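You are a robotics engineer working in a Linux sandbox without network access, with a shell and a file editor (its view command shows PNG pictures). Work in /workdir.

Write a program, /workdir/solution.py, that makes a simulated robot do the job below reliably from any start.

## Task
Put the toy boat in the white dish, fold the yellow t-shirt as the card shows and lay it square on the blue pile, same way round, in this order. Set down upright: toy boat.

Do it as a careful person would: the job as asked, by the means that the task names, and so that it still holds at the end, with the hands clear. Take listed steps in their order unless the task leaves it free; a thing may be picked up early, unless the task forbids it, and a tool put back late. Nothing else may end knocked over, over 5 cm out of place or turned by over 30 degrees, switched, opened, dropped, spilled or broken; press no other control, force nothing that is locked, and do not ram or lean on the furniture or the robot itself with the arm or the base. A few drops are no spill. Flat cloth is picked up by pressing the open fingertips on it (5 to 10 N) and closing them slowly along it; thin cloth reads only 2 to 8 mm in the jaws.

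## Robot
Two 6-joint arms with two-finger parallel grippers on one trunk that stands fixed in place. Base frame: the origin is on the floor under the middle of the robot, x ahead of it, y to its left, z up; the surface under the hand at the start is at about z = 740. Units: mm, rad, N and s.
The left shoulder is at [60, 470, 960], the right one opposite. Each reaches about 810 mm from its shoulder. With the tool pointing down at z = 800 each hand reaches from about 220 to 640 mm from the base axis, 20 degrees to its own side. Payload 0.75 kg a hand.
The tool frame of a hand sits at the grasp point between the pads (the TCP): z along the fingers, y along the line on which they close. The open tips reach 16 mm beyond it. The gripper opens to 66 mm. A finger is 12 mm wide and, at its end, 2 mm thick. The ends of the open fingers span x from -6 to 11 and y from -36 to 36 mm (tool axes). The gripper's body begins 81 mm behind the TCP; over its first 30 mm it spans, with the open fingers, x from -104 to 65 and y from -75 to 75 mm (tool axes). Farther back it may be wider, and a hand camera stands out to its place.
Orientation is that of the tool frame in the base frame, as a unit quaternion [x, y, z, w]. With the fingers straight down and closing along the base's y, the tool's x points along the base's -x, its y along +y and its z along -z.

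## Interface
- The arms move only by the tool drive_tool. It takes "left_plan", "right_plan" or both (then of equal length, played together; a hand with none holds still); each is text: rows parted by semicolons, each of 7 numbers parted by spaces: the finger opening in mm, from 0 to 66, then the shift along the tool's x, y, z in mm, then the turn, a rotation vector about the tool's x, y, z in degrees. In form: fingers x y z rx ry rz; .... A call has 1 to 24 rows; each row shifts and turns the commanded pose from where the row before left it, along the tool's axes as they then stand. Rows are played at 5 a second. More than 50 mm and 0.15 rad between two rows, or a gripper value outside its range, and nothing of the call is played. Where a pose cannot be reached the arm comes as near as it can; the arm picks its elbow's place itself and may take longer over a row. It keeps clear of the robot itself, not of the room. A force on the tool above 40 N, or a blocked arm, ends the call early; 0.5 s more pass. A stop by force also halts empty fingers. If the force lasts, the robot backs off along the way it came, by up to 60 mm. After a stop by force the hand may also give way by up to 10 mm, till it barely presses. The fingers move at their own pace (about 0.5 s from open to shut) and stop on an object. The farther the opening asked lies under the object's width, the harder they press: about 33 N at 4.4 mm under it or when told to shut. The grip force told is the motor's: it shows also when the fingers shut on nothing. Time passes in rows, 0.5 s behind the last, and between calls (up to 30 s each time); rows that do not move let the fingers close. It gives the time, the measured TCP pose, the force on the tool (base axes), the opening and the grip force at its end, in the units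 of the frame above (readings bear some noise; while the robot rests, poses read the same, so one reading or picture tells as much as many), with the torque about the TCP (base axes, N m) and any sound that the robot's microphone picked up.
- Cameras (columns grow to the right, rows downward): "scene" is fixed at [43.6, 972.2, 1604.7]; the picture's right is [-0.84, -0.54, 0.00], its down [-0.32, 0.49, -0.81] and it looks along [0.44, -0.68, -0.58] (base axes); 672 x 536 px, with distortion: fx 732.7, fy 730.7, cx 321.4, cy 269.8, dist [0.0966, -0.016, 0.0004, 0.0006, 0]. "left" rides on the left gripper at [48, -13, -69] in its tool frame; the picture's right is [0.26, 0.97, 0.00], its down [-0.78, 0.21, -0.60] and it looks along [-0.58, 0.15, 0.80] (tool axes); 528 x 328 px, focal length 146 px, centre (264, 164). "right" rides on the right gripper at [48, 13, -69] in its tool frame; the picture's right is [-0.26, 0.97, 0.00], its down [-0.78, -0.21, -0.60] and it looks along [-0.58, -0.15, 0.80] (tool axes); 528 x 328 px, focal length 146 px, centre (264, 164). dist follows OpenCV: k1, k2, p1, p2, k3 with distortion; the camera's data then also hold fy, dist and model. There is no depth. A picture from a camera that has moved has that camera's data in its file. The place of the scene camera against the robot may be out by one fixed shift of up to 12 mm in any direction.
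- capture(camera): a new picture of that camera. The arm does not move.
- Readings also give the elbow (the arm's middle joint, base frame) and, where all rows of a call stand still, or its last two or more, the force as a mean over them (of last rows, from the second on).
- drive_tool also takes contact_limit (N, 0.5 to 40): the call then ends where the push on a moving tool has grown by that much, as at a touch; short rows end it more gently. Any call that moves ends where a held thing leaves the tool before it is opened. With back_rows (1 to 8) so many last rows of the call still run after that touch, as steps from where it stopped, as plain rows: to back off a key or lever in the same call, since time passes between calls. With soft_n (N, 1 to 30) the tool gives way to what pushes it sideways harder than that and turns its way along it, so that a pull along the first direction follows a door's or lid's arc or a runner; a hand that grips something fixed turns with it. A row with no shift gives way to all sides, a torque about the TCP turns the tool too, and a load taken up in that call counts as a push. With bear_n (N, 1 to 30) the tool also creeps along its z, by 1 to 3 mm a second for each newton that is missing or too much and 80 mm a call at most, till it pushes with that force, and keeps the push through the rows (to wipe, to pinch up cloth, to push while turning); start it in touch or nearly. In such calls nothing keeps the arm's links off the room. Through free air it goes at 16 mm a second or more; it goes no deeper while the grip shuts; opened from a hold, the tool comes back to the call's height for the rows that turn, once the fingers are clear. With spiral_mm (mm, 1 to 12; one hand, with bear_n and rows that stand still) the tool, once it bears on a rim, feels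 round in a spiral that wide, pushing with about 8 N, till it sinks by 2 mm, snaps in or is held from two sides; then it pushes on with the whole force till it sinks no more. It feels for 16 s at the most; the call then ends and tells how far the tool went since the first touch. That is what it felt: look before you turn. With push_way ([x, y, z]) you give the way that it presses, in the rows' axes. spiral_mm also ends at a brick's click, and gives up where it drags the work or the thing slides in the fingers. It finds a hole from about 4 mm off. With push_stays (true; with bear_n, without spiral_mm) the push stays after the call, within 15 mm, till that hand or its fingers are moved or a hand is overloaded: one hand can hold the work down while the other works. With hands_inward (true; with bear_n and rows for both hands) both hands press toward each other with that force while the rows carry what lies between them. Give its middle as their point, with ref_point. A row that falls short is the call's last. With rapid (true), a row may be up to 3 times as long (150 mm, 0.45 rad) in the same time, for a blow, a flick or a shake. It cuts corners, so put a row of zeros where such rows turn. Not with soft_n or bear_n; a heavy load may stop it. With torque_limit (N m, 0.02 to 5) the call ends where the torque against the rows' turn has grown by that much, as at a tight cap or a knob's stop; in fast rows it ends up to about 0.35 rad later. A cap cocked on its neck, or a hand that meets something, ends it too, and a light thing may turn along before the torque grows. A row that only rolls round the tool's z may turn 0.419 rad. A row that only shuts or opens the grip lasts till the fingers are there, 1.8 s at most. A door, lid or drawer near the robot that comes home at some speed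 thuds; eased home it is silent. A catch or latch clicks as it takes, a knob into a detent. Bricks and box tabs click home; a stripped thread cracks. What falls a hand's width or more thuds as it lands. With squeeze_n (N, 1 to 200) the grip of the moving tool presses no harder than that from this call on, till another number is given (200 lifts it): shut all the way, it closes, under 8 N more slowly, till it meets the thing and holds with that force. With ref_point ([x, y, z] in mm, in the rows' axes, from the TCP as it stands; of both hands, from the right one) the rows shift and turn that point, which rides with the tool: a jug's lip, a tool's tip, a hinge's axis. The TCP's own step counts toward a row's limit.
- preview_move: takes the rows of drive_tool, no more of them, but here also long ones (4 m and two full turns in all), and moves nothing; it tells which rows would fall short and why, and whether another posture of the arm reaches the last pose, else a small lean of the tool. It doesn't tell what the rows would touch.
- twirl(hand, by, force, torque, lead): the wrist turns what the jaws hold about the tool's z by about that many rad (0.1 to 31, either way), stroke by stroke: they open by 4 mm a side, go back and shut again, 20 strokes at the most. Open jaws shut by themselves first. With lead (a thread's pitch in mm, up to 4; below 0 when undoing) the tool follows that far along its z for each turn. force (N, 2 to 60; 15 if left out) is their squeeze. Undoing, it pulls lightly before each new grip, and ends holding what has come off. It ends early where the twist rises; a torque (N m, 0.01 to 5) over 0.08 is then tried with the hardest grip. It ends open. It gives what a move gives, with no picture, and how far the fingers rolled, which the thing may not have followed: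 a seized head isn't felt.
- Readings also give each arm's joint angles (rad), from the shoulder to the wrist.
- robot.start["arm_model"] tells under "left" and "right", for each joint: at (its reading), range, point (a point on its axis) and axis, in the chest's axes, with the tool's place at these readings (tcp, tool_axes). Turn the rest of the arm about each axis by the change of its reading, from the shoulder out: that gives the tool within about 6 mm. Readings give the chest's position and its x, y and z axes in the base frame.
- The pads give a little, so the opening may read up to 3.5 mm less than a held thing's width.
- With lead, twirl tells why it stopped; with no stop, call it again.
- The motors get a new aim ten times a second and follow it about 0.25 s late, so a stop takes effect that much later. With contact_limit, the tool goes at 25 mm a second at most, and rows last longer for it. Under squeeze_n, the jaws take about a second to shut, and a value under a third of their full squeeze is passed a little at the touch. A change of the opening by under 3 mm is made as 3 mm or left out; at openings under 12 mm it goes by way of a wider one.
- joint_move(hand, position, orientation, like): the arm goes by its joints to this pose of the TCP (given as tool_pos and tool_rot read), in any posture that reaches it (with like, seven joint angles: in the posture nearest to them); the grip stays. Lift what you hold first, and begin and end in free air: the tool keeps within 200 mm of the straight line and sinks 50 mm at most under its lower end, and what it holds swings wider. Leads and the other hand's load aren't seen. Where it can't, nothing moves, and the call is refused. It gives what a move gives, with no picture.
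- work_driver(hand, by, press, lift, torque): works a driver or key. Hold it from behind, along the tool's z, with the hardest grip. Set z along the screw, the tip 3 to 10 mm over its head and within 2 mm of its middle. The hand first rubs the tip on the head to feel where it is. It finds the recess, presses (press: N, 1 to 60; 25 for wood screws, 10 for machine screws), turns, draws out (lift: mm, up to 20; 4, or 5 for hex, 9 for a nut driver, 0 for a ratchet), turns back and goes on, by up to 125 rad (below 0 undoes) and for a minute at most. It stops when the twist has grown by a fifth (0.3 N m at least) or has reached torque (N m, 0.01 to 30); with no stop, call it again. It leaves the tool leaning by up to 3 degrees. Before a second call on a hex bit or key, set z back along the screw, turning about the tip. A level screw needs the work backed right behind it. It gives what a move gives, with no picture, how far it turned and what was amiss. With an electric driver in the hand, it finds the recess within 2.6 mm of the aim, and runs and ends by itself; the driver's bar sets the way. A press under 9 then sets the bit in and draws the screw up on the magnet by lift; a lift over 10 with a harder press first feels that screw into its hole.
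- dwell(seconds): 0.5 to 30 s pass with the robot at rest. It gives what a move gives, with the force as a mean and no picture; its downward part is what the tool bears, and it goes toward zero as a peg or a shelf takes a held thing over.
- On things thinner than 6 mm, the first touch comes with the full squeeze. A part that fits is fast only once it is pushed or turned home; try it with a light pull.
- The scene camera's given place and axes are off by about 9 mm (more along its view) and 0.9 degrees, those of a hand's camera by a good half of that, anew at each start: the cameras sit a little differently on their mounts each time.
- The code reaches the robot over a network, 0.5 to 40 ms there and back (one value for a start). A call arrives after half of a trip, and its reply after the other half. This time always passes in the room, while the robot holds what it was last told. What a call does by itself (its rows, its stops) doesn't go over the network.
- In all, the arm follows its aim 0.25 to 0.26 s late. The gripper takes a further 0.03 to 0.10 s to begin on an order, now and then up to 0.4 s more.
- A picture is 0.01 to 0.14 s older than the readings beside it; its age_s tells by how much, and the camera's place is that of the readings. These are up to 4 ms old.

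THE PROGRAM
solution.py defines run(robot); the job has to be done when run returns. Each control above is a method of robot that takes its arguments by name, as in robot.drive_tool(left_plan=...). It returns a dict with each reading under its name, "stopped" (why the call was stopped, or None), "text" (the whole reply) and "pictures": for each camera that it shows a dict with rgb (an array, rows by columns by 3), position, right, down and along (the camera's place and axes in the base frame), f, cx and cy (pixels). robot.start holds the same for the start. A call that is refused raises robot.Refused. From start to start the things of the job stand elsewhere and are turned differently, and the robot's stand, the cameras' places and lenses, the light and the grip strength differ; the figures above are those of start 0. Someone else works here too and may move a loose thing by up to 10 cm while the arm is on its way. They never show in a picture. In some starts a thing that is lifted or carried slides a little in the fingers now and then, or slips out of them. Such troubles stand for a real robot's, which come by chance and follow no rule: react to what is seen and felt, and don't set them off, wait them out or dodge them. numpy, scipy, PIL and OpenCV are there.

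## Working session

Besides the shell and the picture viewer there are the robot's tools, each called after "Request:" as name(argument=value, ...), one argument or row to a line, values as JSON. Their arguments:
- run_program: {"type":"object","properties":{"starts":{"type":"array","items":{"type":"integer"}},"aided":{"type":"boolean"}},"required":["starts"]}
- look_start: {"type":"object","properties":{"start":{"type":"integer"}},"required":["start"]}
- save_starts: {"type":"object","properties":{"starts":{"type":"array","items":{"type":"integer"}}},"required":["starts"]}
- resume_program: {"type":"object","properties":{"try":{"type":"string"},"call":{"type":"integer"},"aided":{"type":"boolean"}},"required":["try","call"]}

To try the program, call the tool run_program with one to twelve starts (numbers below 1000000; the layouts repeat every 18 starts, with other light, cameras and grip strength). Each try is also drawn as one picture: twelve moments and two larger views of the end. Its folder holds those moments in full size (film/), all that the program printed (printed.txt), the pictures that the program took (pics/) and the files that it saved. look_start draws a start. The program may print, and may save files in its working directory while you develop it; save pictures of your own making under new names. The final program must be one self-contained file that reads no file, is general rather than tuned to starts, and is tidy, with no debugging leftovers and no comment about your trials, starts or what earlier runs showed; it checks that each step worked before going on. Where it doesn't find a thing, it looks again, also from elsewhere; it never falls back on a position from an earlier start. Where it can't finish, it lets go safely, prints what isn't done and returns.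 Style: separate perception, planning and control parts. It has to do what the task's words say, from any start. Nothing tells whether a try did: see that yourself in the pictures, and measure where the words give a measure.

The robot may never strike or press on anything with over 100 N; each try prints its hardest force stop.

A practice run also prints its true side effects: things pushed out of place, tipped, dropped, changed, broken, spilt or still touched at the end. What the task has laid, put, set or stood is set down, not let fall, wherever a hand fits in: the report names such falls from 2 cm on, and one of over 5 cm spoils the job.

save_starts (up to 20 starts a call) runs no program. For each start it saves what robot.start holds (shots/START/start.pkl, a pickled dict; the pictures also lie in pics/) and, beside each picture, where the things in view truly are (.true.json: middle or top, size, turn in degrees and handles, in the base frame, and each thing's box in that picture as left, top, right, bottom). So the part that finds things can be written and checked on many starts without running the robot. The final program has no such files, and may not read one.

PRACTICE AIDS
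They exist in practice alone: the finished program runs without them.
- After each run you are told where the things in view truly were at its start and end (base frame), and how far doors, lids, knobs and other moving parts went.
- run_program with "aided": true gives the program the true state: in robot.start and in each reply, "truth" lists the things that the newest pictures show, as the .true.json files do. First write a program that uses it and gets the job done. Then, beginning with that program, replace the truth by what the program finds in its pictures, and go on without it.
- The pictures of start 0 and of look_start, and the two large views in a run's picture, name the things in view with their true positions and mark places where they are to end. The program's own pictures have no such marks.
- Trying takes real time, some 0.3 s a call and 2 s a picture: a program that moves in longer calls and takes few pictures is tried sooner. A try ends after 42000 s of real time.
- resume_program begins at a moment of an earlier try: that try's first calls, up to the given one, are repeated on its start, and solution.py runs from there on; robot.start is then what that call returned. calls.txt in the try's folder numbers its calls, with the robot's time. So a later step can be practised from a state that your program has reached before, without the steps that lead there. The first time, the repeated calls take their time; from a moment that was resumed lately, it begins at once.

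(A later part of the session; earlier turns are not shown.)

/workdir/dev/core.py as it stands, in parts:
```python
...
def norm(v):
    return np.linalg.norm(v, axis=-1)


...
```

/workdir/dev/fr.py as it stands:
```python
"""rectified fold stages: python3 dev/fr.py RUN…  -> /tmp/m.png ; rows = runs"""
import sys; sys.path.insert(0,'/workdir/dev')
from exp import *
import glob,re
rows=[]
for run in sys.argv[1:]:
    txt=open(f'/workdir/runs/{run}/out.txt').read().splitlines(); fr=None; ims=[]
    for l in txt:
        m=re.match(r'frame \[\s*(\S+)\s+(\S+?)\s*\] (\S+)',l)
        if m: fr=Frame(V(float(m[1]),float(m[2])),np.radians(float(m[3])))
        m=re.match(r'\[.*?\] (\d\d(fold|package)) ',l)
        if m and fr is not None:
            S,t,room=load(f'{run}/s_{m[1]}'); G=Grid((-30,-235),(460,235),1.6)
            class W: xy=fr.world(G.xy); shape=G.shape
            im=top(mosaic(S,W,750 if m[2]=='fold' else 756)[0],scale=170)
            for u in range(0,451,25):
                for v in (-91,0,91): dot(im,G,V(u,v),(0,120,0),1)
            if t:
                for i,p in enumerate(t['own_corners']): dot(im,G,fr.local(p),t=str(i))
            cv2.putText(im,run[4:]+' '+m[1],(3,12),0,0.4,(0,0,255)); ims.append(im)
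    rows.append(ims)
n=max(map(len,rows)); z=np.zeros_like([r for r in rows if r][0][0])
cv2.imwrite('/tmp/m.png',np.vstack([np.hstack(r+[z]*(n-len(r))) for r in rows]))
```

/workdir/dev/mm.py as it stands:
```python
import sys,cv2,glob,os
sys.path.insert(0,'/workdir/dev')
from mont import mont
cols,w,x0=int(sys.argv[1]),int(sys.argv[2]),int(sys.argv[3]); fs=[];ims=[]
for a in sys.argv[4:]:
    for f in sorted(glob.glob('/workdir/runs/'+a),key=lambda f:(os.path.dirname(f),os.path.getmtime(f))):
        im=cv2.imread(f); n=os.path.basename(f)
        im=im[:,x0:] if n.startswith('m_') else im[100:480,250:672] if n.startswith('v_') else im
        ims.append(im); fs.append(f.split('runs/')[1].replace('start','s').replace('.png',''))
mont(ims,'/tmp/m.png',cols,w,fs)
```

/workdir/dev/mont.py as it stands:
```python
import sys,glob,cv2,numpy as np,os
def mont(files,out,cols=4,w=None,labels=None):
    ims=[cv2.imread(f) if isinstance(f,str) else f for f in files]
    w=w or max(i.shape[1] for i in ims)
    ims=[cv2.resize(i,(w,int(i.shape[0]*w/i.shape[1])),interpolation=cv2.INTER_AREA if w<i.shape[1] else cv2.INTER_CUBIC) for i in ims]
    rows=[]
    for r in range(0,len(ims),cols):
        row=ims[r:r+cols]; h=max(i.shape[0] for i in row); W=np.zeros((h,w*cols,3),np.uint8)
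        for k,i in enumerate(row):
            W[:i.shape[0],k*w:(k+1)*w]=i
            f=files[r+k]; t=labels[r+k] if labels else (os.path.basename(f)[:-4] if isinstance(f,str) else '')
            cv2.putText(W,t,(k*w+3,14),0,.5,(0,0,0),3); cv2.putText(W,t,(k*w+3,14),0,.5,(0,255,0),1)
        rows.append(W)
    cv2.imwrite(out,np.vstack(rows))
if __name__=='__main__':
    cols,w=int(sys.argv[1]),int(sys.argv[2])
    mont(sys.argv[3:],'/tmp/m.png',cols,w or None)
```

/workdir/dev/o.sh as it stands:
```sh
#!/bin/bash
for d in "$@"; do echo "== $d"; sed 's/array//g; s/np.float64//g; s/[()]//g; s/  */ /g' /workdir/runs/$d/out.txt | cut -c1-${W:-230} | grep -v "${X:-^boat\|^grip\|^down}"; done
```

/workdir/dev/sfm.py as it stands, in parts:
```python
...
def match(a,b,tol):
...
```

View /tmp/m.png

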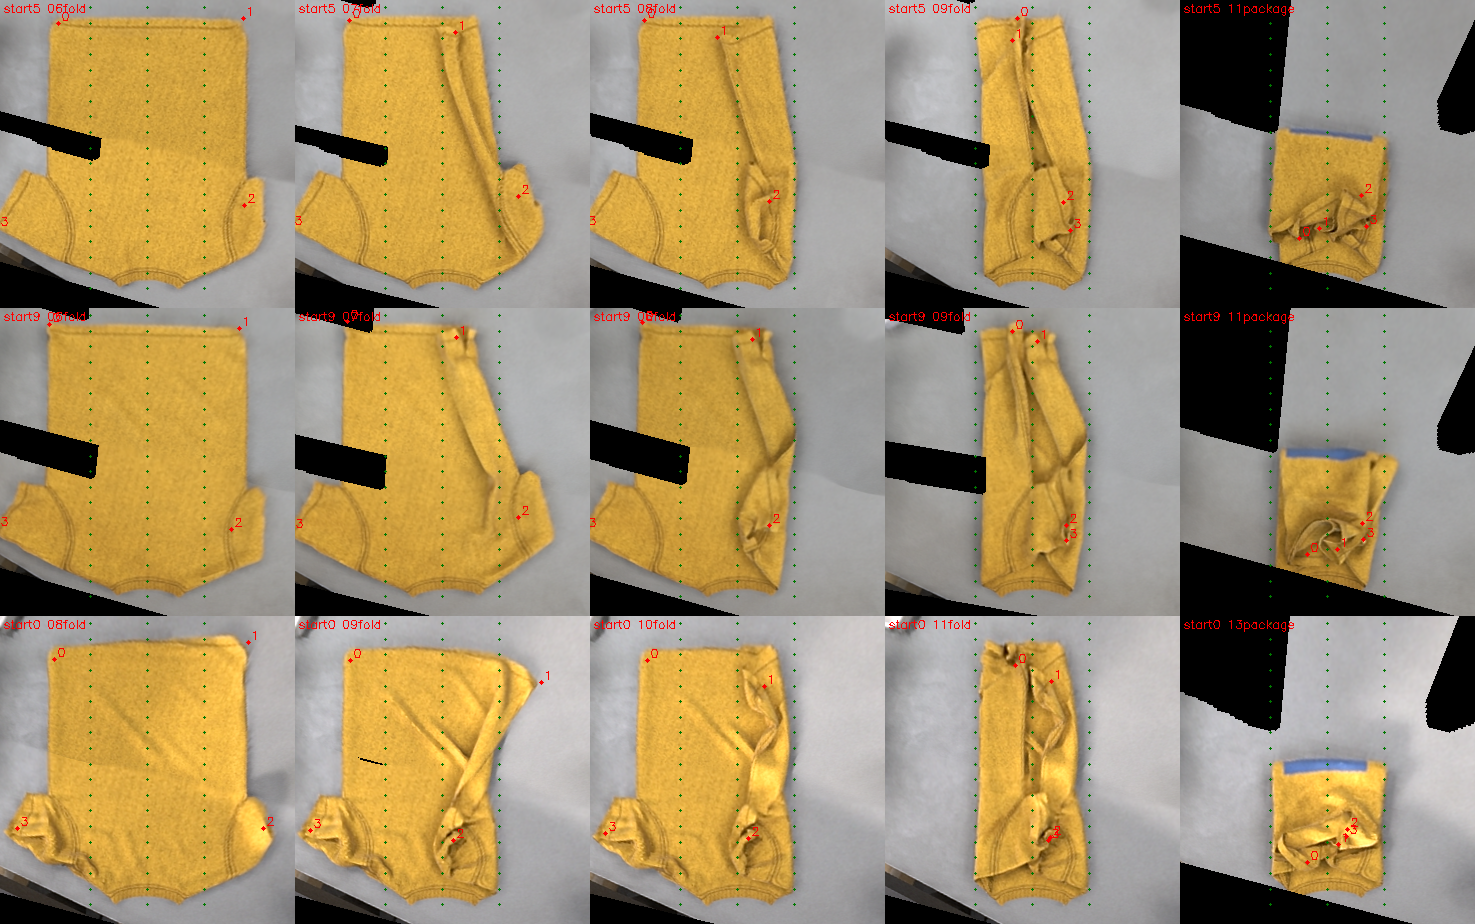

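```bash
cd /workdir; python3 dev/fr.py 028_start11 025_start7 026_start7; cp /tmp/m.png /tmp/m1.png; for s in 0 2 4 5 6 8 9 10 11; do W=250 dev/o.sh 028_start$s | grep -A1 -E '^hem \{' | tail -1; done; W=250 dev/o.sh 028_start{5,9,11} | grep -E '^(==|frame| shut)' | cut -c1-200
```

```text
 shut 1.6 'left', 2.9, 8.6, [553.5, 24.8, 740. ], [ 1.3, -2.3, 5.9], -77, 38 'right', 3.4, 29.9, [597.7, -82. , 740. ], [ 3.5, 6.4, 10.4], 73, 38
 shut 1.5 'left', 2.0, 13.8, [554.3, 27.9, 740. ], [1.5, 0.7, 5.6], -74, 31 'right', 3.0, 23.8, [ 599. , -126.3, 740. ], [3.2, 4.1, 7.4], 76, 24
 shut 1.5 'left', 2.0, 26.3, [508.6, -38. , 740. ], [ 2.2, -8. , 7.2], -27, 41 'right', 3.0, 32.9, [ 569.1, -148.1, 740. ], [ 4.5, 4.4, 11.7], 93, 45
 shut 1.5 'left', 1.6, 26.5, [563.2, 47.2, 740. ], [-1.9, -7.9, 6.3], -60, 41 'right', 4.2, 9.2, [617.7, -62.5, 740. ], [1.3, 5.5, 9.7], 60, 38
 shut 1.6 'left', 2.6, 20.6, [554.4, 29.2, 740. ], [ 0.5, -9.3, 6.6], -43, 41 'right', 4.2, 8.1, [596.4, -91.3, 740. ], [3.9, 5.6, 9.6], 77, 45
 shut 2.0 'left', 2.4, 6.9, [576.4, 32.4, 740. ], [ 1.5, -4.4, 7.8], -64, 41 'right', 3.5, 28.3, [603.5, -90.6, 740. ], [ 0.5, 6.2, 10.4], 71, 34
 shut 1.5 'left', 3.0, 7.5, [580.6, 25.8, 740. ], [ 2.7, -2.8, 7.8], -65, 41 'right', 3.4, 13.7, [609.4, -71.9, 740. ], [ 4.1, 7.7, 14.4], 70, 48
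 shut 2.0 'left', 2.9, 8.2, [567.7, 44.3, 740. ], [ 2.2, -4.6, 5.8], -77, 34 'right', 3.6, 33.0, [600.9, -83.5, 740. ], [3.2, 4.8, 9.6], 73, 34
 shut 1.5 'right', 3.4, 21.9, [603. , -78.4, 740. ], [3.4, 4.9, 7.2], 68, 31
== 028_start5
 shut 1.5 'left', 3.8, 4.3, [299. , 39.8, 740. ], [-1.7, 2.4, 2. ], 58, 10 'right', 5.1, 3.7, [ 358.8, -134. , 740. ], [-1.6, 2.2, 3.4], 4, 0
 shut 1.5 'left', 3.5, 7.2, [431.4, 56.6, 740. ], [-1.3, -4.7, 2.3], -33, 0 'right', 3.6, 7.0, [ 492.6, -218.2, 740. ], [-2.5, 3.5, 2.8], 57, 0
frame [ 232.8 -255.5] 29.0 0.98 40:141/139 80:217/181 120:239/182 160:215/183 200:159/156 240:89/156 280:159/156 320:157/156 360:155/157 400:156/157
 shut 1.8 'right', 3.2, 20.2, [ 653. , -179.8, 740. ], [7.3, 5.7, 6.1], 29, 21
frame [ 247.6 -254.5] 27.5 0.99 40:148/123 80:219/154 120:242/158 160:215/139 200:159/125 240:157/83 280:159/75 320:158/70 360:156/64 400:156/58
 shut 2.1 'right', 3.8, 22.7, [ 424., -328., 740.], [-1.8, 1.8, 4.3], 27, 0
frame [ 248. -254.9] 27.6 0.98 40:148/83 80:220/86 120:243/88 160:215/90 200:160/90 240:94/85 280:159/78 320:158/72 360:156/65 400:157/58
 shut 1.5 'right', 3.4, 26.9, [241.2, 5.1, 740. ], [-1.3, -0.6, 3.9], 13, 21 'left', 2.3, 24.2, [544.8, 58.1, 740. ], [ 5.1, -4.8, 5.8], 13, 28
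frame [ 244.4 -230.9] 30.0 0.81 40:77/84 80:76/87 120:73/89 160:75/91 200:73/90 240:79/85 280:80/76 320:79/68 360:82/60 400:87/51
 shut 1.5 'left', 1.6, 26.5, [563.2, 47.2, 740. ], [-1.9, -7.9, 6.3], -60, 41 'right', 4.2, 9.2, [617.7, -62.5, 740. ], [1.3, 5.5, 9.7], 60, 38
 shut 2.1 'left', 7.0, 19.6, [412.7, -59.8, 740. ], [-1.7, -8.8, 6.6], -65, 28 'right', 8.5, 19.0, [ 475. , -188.5, 740. ], [1.8, 3.1, 7.3], 115, 17
== 028_start9
 shut 1.6 'left', 1.8, 32.9, [341.1, 118.8, 740. ], [-1.4, 1.6, 7.2], -124, 0 'right', 2.6, 24.1, [422. , -43.9, 740. ], [4.2, 5.2, 5.1], -20, 10
 shut 1.6 'left', 3.8, 9.5, [435.2, 76.1, 740. ], [-1.2, -3.5, 2.9], -32, 0 'right', 3.2, 33.0, [ 498.5, -196.1, 740. ], [-1.6, 2.9, 4.1], 58, 0
frame [ 238.9 -267.7] 31.1 0.97 40:135/139 80:209/183 120:241/184 160:210/185 200:161/157 240:87/157 280:159/156 320:158/156 360:157/157 400:157/154
 shut 1.6 'right', 3.5, 5.3, [ 653.5, -176.1, 740. ], [4.6, 4.1, 8.5], 31, 24
frame [ 255.2 -267.2] 29.6 0.96 40:143/113 80:212/166 120:240/172 160:212/160 200:90/148 240:158/105 280:159/90 320:157/76 360:156/62 400:155/52
 shut 1.5 'right', 5.8, 4.3, [ 438., -348., 740.], [-3.1, -3. , 5. ], 30, 0
frame [ 259.3 -269.2] 30.2 0.94 40:143/69 80:222/74 120:244/76 160:216/80 200:161/81 240:94/88 280:159/89 320:158/77 360:157/59 400:154/52
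 shut 1.7 'right', 3.4, 29.3, [239.3, -6.9, 740. ], [0.5, 0.5, 4.6], 30, 24 'left', 2.3, 33.1, [547.8, 65.6, 740. ], [ 3.2, -3.6, 6.5], 0, 21
frame [ 237.3 -216.5] 25.1 0.71 40:81/69 80:80/76 120:78/79 160:77/82 200:74/80 240:78/83 280:77/82 320:73/65 360:75/46 400:79/34
 shut 1.5 'left', 3.0, 7.5, [580.6, 25.8, 740. ], [ 2.7, -2.8, 7.8], -65, 41 'right', 3.4, 13.7, [609.4, -71.9, 740. ], [ 4.1, 7.7, 14.4], 70, 48
 shut 2.1 'left', 8.0, 22.5, [409.9, -74.1, 740. ], [ 0.9, -3.9, 9.1], -74, 28 'right', 7.3, 3.9, [ 460.9, -204.2, 740. ], [1. , 1.4, 6.7], 106, 21
== 028_start11
 shut 1.5 'left', 2.3, 18.9, [317.2, 70. , 740. ], [-0.4, 0.8, 2.9], -110, 14 'right', 5.3, 2.9, [453.5, -57.9, 740. ], [-1.3, 3.3, 1.9], 56, 0
 shut 1.6 'left', 2.3, 16.8, [411.6, 34.4, 740. ], [-3.1, -5.5, 0.2], -48, 0 'right', 5.7, 2.7, [ 392.3, -246.6, 740. ], [-0.8, 1.4, 1.1], 42, 0
frame [ 246.7 -318.1] 36.9 0.94 40:138/141 80:218/174 120:236/179 160:214/168 200:156/149 240:91/149 280:156/149 320:157/149 360:156/152 400:158/147
 shut 1.8 'right', 4.2, 8.5, [ 647.2, -177.7, 740. ], [5.2, 4.3, 4.1], 37, 21
frame [ 260.8 -320.7] 37.0 0.96 40:144/128 80:224/161 120:242/173 160:217/158 200:159/109 240:151/95 280:159/78 320:158/69 360:156/61 400:156/56
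 shut 1.6 'right', 3.0, 14.7, [ 458., -376., 740.], [-2. , 1.4, 0.8], 37, 0
frame [ 261.4 -320.1] 37.2 0.96 40:148/82 80:224/91 120:242/98 160:216/98 200:159/96 240:94/90 280:159/82 320:158/75 360:156/65 400:156/59
 shut 1.5 'right', 6.8, 3.3, [224.4, -71.1, 740. ], [-0.5, 2. , 3.4], -8, 34 'left', 3.0, 22.2, [503.5, 41.6, 740. ], [ 6.4, -6.5, 2.1], 7, 14
frame [ 267.6 -303.2] 37.8 0.76 40:66/79 80:66/87 120:69/92 160:70/92 200:72/88 240:75/80 280:78/71 320:80/63 360:81/51 400:82/40
 shut 1.5 'right', 3.4, 21.9, [603. , -78.4, 740. ], [3.4, 4.9, 7.2], 68, 31
 shut 1.8 'left', 0.0, 8.9, [545.9, 12.8, 740. ], [8.3, 2.2, 4.2], -37, 41
 shut 1.6 'left', 0.0, 17.4, [538.6, 6.2, 740. ], [3.4, 0.7, 3.8], -37, 38
 shut 1.5 'left', 0.0, 17.2, [531.2, -0. , 740. ], [ 4.8, -0.4, 3.4], -52, 34
```

View /tmp/m1.png

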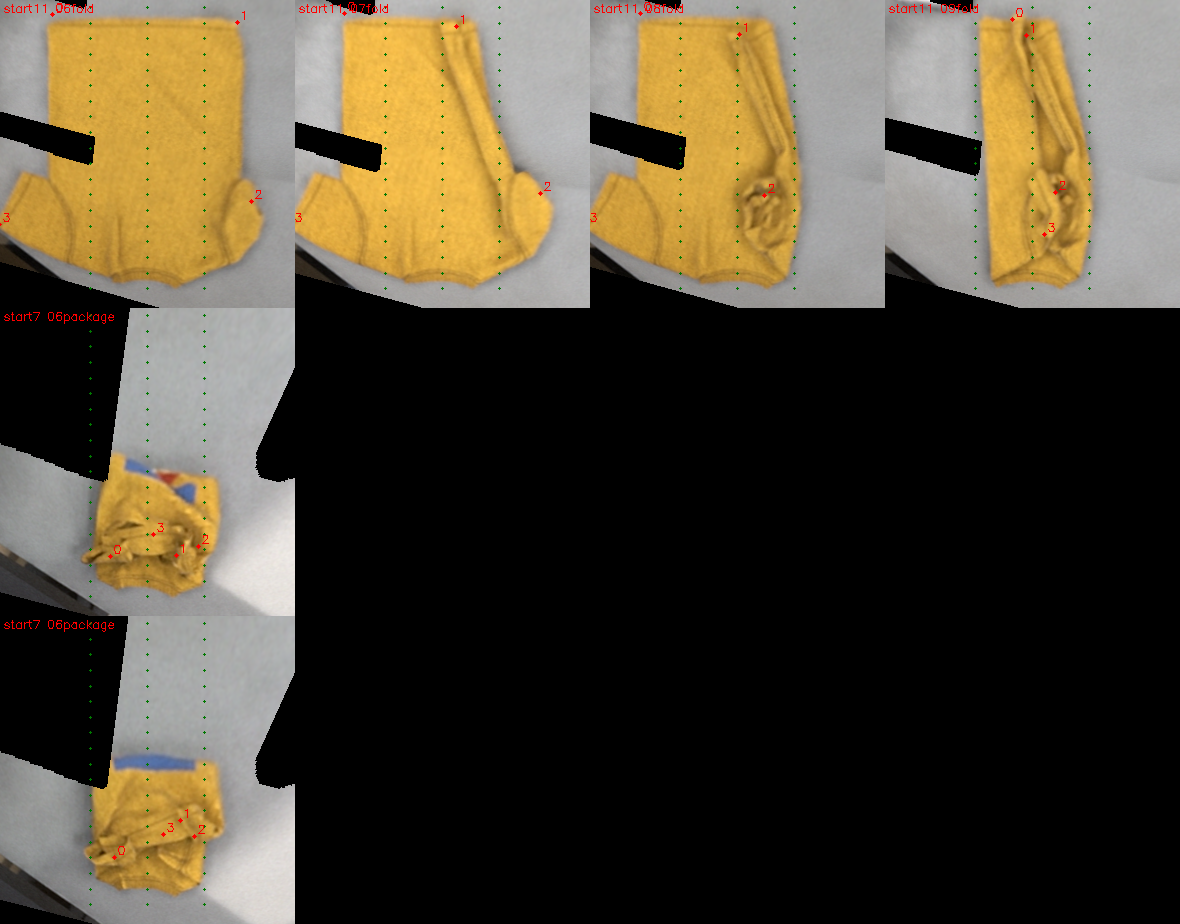

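```bash
cd /workdir/dev; cat > rnd.py <<'E'
import sys,re,glob,numpy as np
nums=lambda s:[float(x) for x in re.findall(r'-?\d+\.?\d*(?:e-?\d+)?',s.replace('float64',''))]
for d in sys.argv[1:]:
  for f in sorted(glob.glob(f'/workdir/runs/{d}/out.txt')):
    out=[]
    for l in open(f):
        m=re.match(r'\[.*?\] (stretch|hem) (.*)',l)
        if m:
            n=np.array(nums(m[2]))
            if len(n)<21: continue
            P=n[:15].reshape(5,3); s=''
            for t in (n[15:18],n[18:21]):
                dd=np.linalg.norm(P-t,axis=1); k=dd.argmin(); s+=['h0','h1','s2','s3','n'][k]+'%d'%(dd[k]/10)*0+('' if dd[k]<95 else '?')+' '
            out.append(('S(' if m[1]=='stretch' else 'H(')+s+'%d)'%np.linalg.norm(n[15:18]-n[18:21]))
        elif l.startswith('hem fit'): out.append(l.split()[2]+('^' if nums(l)[-1]>1200 else ''))
        elif l.startswith('Looking'): out.append('!'+l.split(': ')[1][4:12])
        elif re.match(r'\[.*?\] \d\dflat',l): out.append('FLAT t='+l.split()[1][2:])
    print(f.split('/')[-2],' '.join(out))
E
python3 rnd.py '022_*' '028_*'
```

```text
022_start0 0.0 0.0 S(s3 n 321) 0.9140625 H(s3 h0 272) 0.8266239316239316 H(s3 h0 283)
022_start1 0.0 0.0 0.0 S(s3 n 233) 0.0 S(h0 n 497)
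022_start11 0.0 0.0 0.0 0.0
022_start14 0.0 S(s3 n 297) 0.8367788461538461 H(s3 h0 286) 0.7066132478632478 S(s3 h0 374) 0.6746274038461539 S(n h1 424)
022_start2 0.0 S(s3 n 311) 0.42735042735042744 S(s3 s2 375) 1.0 H(h0 h1 284) 1.0
022_start3 0.0 S(s3 n 313) 0.9669444444444444 0.9483493589743589 0.9297542735042734
022_start4 0.0 S(s3 n 297) 0.9297542735042734 0.9297542735042734 0.9111591880341879
022_start7 0.0 0.0 0.0 S(s3 s2 500) 1.0 H(h0 h1 283)
028_start0 0.00 S(s3 s2 464) 0.83 S(s3 s2 514) 1.00 H(h0 h1 299) 1.00 FLAT t=192.9
028_start1 0.00 S(s3 s2 498) 1.00 H(h0 h1 288) 0.65 S(s3 h1 507) 0.14 S(s3 h1 529) 0.00 S(s3 s2 538) 1.00 !cloth sl 0.08^ S(h1? s3 486)
028_start10 0.00 S(h0? n 254) 0.30 !fingers  0.34^ S(s3 s2 466) 1.00 H(h0 h1 286) 1.00 FLAT t=236.3
028_start11 0.00 S(s3 s2 499) 1.00 H(h0 h1 290) 1.00 FLAT t=142.0
028_start2 0.00 S(s3 s2 463) 0.92 H(h0 h1 297) 1.00 FLAT t=141.7
028_start3 0.00 S(s3 s2 494) 0.73 !cloth sl 0.00 S(s2 n? 317) 0.39^ !fingers  0.38^ !cloth sl 0.00^ S(s2 s3 405) 0.96^ H(h0 h1 277)
028_start4 0.00 !ve would 0.00 S(s3 n 318) 0.71 S(s3 s2 414) 0.76 S(s3 s2 530) 1.00 H(h0 h1 290) 1.00 H(h0 h1 285) 1.00 FLAT t=228.0
028_start5 0.00 S(s3 s2 488) 1.00 H(h0 h1 288) 0.96 FLAT t=135.7
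028_start6 0.00 S(s3 s2 496) 1.00 H(h0 h1 289) 1.00 FLAT t=137.7
028_start7 0.00 !cloth sl 0.00 S(h1 n? 432) 0.41^ S(h1 s3 530) 0.28 S(h1 s3 507) 0.00 S(h1 n 453) 0.29^ S(h0 n 516) 0.34^ S(h0 n 519)
028_start8 0.00 S(s3 s2 490) 1.00 H(h0 h1 288) 1.00 FLAT t=143.4
028_start9 0.00 S(s3 s2 513) 1.00 H(h0 h1 288) 1.00 FLAT t=116.8
```

```bash
cd /workdir; python3 dev/mm.py 5 384 0 '028_start[04]/m_*[sm].png' '028_start10/m_*[sm].png' '022_start[01]/m_*tips*.png' '022_start1[14]/m_*tips*.png'
```

```text
(no output)
```

View /tmp/m.png

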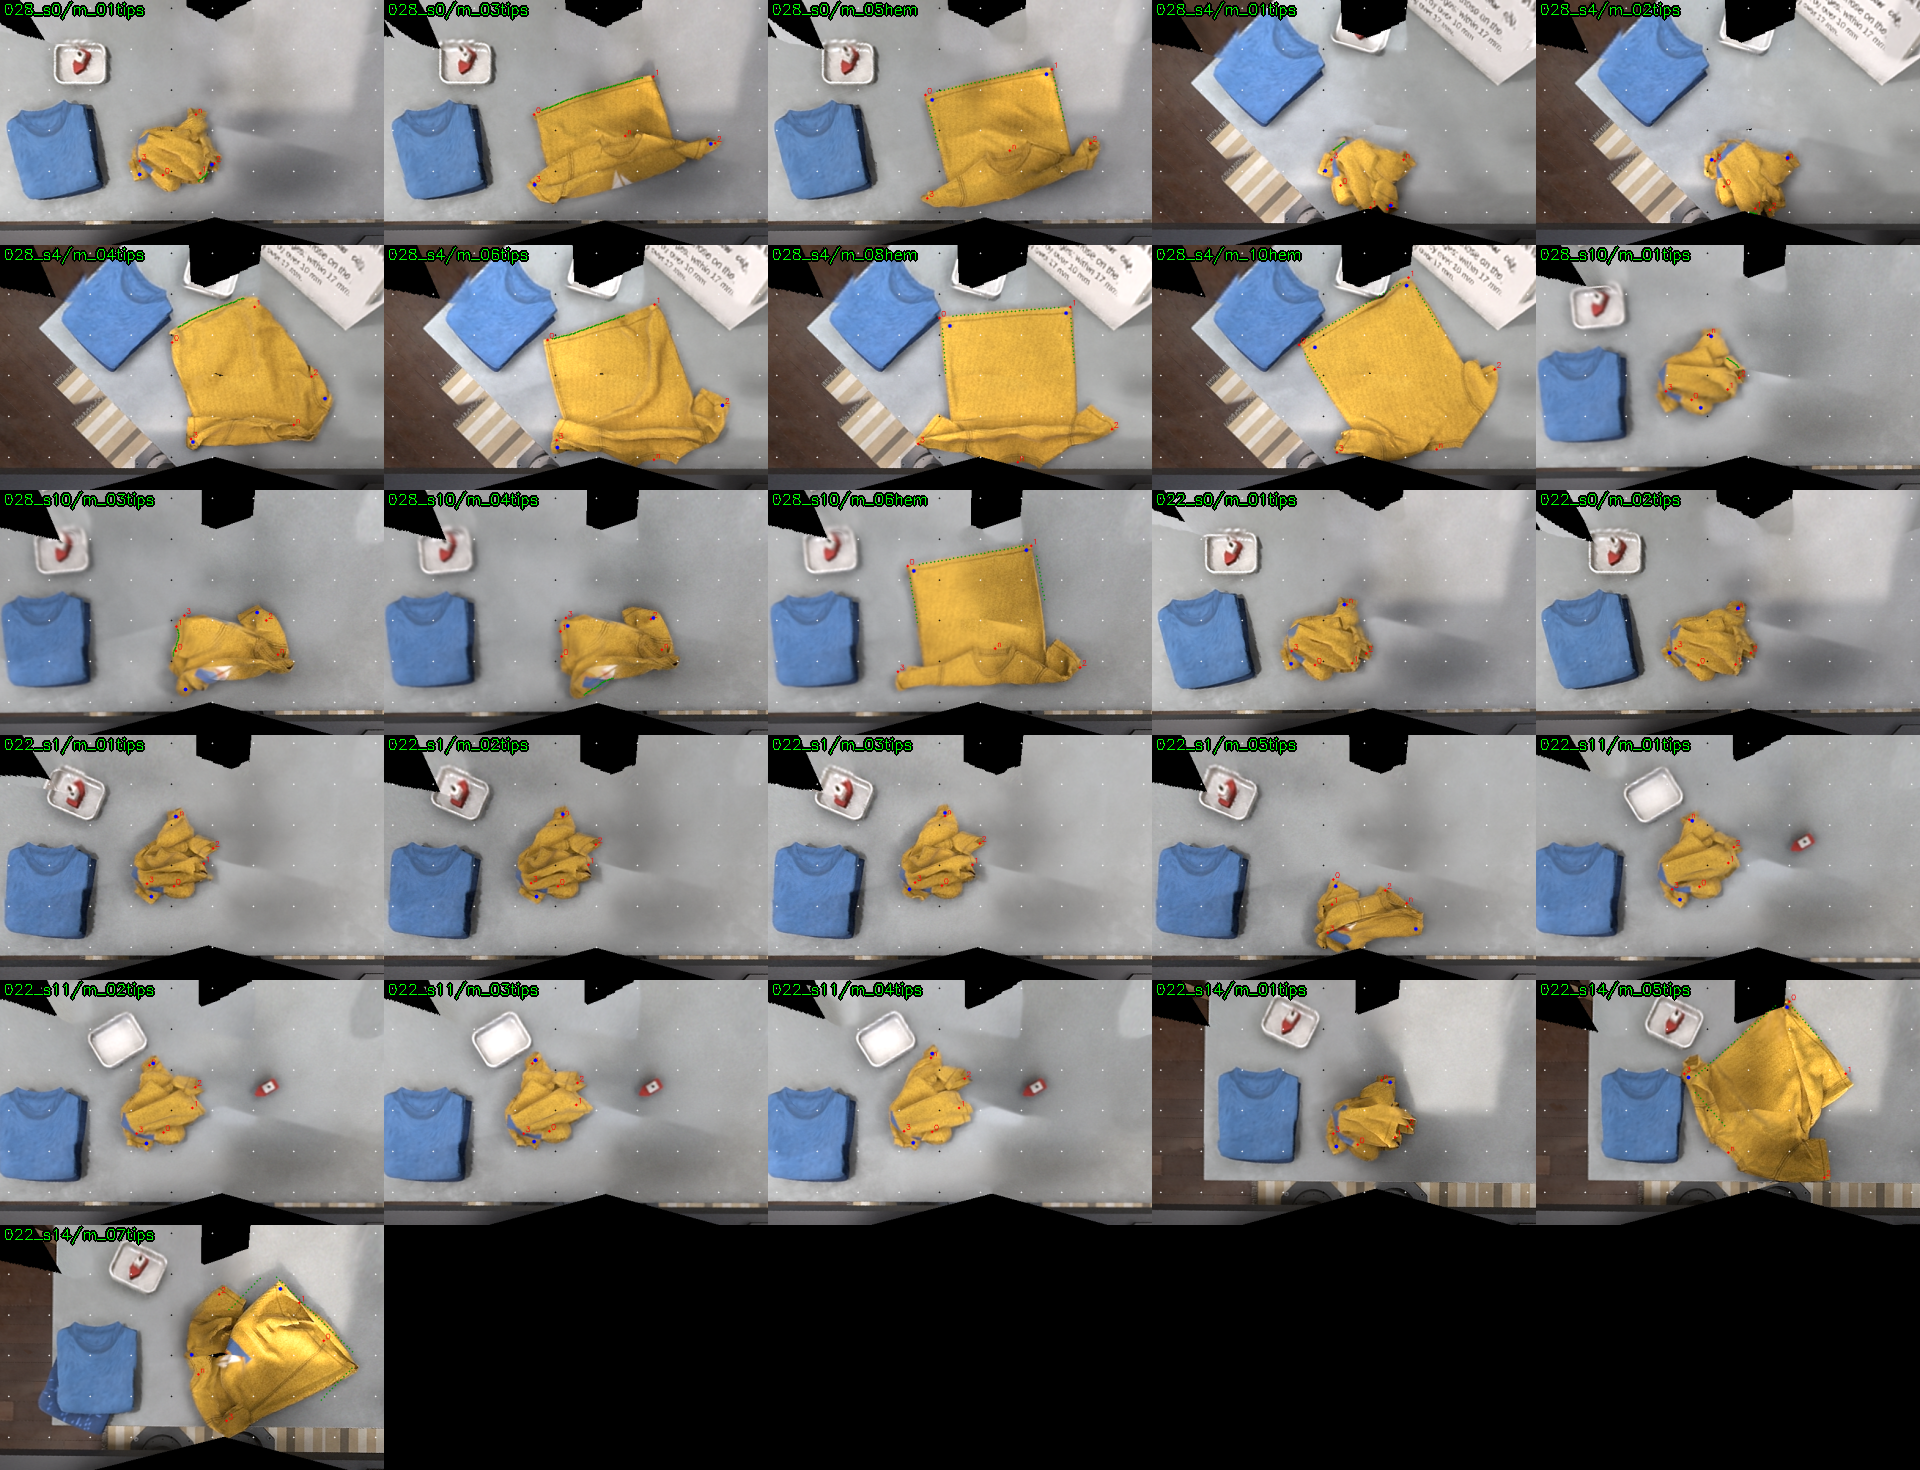

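```bash
cd /workdir; cat dev/cl.py | head -20; python3 dev/cl.py 028_start7 94 98 | cut -c1-250; python3 dev/cl.py 028_start3 157 161 | cut -c1-250; W=260 dev/o.sh 028_start4 | sed -n 4,16p
```

```text
import json,sys
run,a,b=sys.argv[1],int(sys.argv[2]),int(sys.argv[3]); h=sys.argv[4] if len(sys.argv)>4 else 'right'
t0=r0=0
for l in open(f'/workdir/runs/{run}/calls.log'):
    d=json.loads(l); r=d['r']; p=d['kw'].get(h+'_plan','')
    if 'time_s' not in r: r0=d['real']; continue
    if a<=d['n']<=b: print(d['n'],d['name'][:5],'dt %.1f real %.0f'%(r['time_s']-t0,d['real']-r0),' '.join(x.split()[0][:-2] for x in p.split(';')[:8]) if p else '',*[k for k in d['kw'] if 'plan' not in k and d['name']=='drive_tool'],'|',r[h+'_opening'],r[h+'_grasp_force'],r[h+'_tool_pos'],r[h+'_wrist_force'])
    t0=r['time_s']; r0=d['real']
94 drive dt 1.4 real 31 32 32 32 32 bear_n | 31.7 0.1 [323.1, -14.5, 761.9] [-5.1, -8.8, 10.3]
95 drive dt 1.5 real 60 24 16 8 0 0 | 2.5 32.0 [322.8, -12.7, 761.7] [2.0, 2.5, 3.4]
96 drive dt 3.0 real 114 0 0 0 0 0 0 0 0 | 2.5 32.4 [405.4, -149.9, 1077.6] [1.7, -0.5, 4.4]
97 drive dt 1.8 real 54 28 28 28 28 28 | 28.5 0.1 [404.3, -150.4, 1141.9] [-9.6, -9.3, -9.3]
98 drive dt 0.8 real 22 28 | 28.5 0.0 [404.2, -150.4, 1142.2] [-10.4, -11.2, -9.8]
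157 drive dt 3.8 real 9 66 66 32 32 32 32 32 32 rapid | 32.0 0.0 [239.9, -334.6, 788.9] [1.6, 0.2, 3.7]
158 drive dt 0.9 real 11 32 32 | 32.0 0.4 [238.0, -335.4, 760.8] [0.8, 0.7, 5.1]
159 drive dt 0.8 real 12  | 32.0 0.2 [238.0, -335.4, 760.4] [1.8, -1.1, 4.2]
160 drive dt 1.3 real 24 32 32 | 31.6 0.2 [236.8, -334.6, 755.0] [1.4, -1.2, 6.7]
161 drive dt 1.3 real 34 32 32 32 32 bear_n | 31.3 0.0 [236.8, -333.7, 754.1] [3.3, -1.4, 15.6]
Trying again: the fingers missed the boat
dish Boxcentre=[647. , -90.3], yaw=1.2890244292426434, size=[122.3, 97.3] [644.0, -90.0, 751.0]
rim 16 [158. 202. 231. 297.]
dish Boxcentre=[647.1, -90.8], yaw=1.2924966586718887, size=[122.8, 97.5] [644.0, -90.0, 751.0]
best_frame [ 200. -322.] 34.0 -11.798975320267406
hem fit 0.00 None print 560.0
best_frame [ 610. -160.] 5.0 23.511888661232913
[71 t=68.2 r=127] 01tips [[265.0, -41.0, 742.0], [211.0, -115.0, 742.0], [207.0, -156.0, 741.0], [329.0, -19.0, 741.0]] [329.0, -196.0, 742.0] 813.0
 shut 1.5 'left', 3.0, 33.0, [304.6, -2.8, 740. ], [-1.2, -1.1, 1.6], 15, 10 'right', 3.5, 22.9, [ 223.7, -167.4, 740. ], [-0.7, -2.9, 7. ], -17, 34
UNREACHABLE {'right': [ 204.1, -209.6, 843.4], [-0.5, 0.2, -0.8]}
Looking at the shirt again: a move would leave the arms' reach
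hem fit 0.00 None print 820.0
best_frame [ 610. -160.] 5.0 23.511888661232913
```

```bash
cd /workdir; W=200 dev/o.sh 028_start{0,4,5,8,9,10} | grep -E '^(==|pile Box|pushed|\[.*\] pile \{)' | sed 's/{.name.: .folded blue t-shirt., //; s/.size.: .189.0, 229.0, 21.0., //; s/, .tilt.*//'
```

```text
== 028_start0
pile Boxcentre=[349.5, 272.1], yaw=0.25529902573131436, size=[212.3, 180. ] [356.0, 272.0, 771.0] -77.0
pushed -46.0 [-5.4 3.9 -3.4] [-4.2 3.2 3.4]
pile Boxcentre=[358.8, 234.7], yaw=0.2444773088780554, size=[212., 178.] [364.0, 233.0, 771.0] -78.0
pushed 33.130826773621585 [-5. -1.6 -9.8] [ 6.3 -10.4 -3.4]
[277 t=346.4 r=3811] pile 'centre': [348.0, 273.0, 771.0], 'yaw': -74.0
== 028_start4
pile Boxcentre=[546.5, 131.9], yaw=-0.6803819779192563, size=[211.2, 181.2] [549.0, 133.0, 771.0] -131.0
[341 t=410.5 r=4735] pile 'centre': [549.0, 133.0, 771.0], 'yaw': -131.0
== 028_start5
pile Boxcentre=[343.4, 309.9], yaw=0.006334276837613408, size=[209.2, 180. ] [342.0, 315.0, 771.0] -92.0
pushed -46.0 [-3.3 3.3 -1.6] [-5.3 2.4 2.3]
pile Boxcentre=[345.2, 269.8], yaw=0.030601174637786097, size=[208.3, 177.2] [342.0, 274.0, 771.0] -91.0
pushed 40.19526287401036 [-6.3 -2.8 -9.4] [ 5.8 -9.7 -6.1]
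[237 t=281.1 r=3203] pile 'centre': [324.0, 315.0, 771.0], 'yaw': -79.0
== 028_start8
pile Boxcentre=[393.9, 403.4], yaw=-0.15851748247958514, size=[215.4, 181.2] [395.0, 403.0, 771.0] -99.0
pushed -134.0 [-4.4 2. -5.8] [ 6.7 0.6 -7.1]
pile Boxcentre=[373.8, 278.7], yaw=-0.17053532842457414, size=[213.3, 178.5] [374.0, 277.0, 771.0] -101.0
pushed 124.0014967951315 [-3.5 -1. -8.4] [ 5.9 -6.7 -5.7]
[235 t=298.5 r=3333] pile 'centre': [390.0, 403.0, 771.0], 'yaw': -98.0
== 028_start9
pile Boxcentre=[343.6, 305.5], yaw=0.013600753756798784, size=[212.6, 179.4] [354.0, 308.0, 771.0] -90.0
pushed -38.0 [-2.9 1.7 -2. ] [-1.2 1.9 4.3]
pile Boxcentre=[342.2, 275.8], yaw=0.016559097369484237, size=[210.3, 176.4] [352.0, 278.0, 771.0] -92.0
pushed 31.973680990885384 [-5.1 -4.3 -8.7] [ 4.7 -9.6 -4.2]
[218 t=262.8 r=3107] pile 'centre': [341.0, 310.0, 771.0], 'yaw': -92.0
== 028_start10
pile Boxcentre=[354.2, 291.9], yaw=0.15432564656096578, size=[207.9, 179.9] [360.0, 293.0, 771.0] -85.0
pushed -58.0 [-5.8 3.1 -3. ] [-7. 4. 3.]
pile Boxcentre=[364.9, 242.6], yaw=0.18377339036727486, size=[202.8, 180.3] [367.0, 242.0, 771.0] -85.0
pushed -18.0 [-5. 4.5 -2.2] [-6.1 3.9 3.5]
pile Boxcentre=[366.6, 232.3], yaw=0.2171635249740292, size=[203. , 180.4] [369.0, 232.0, 771.0] -83.0
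pushed 57.92090194462402 [-4.7 -3. -9.2] [ 8.4 -10.1 -5.5]
[324 t=400.5 r=4200] pile 'centre': [335.0, 286.0, 771.0], 'yaw': -71.0
```

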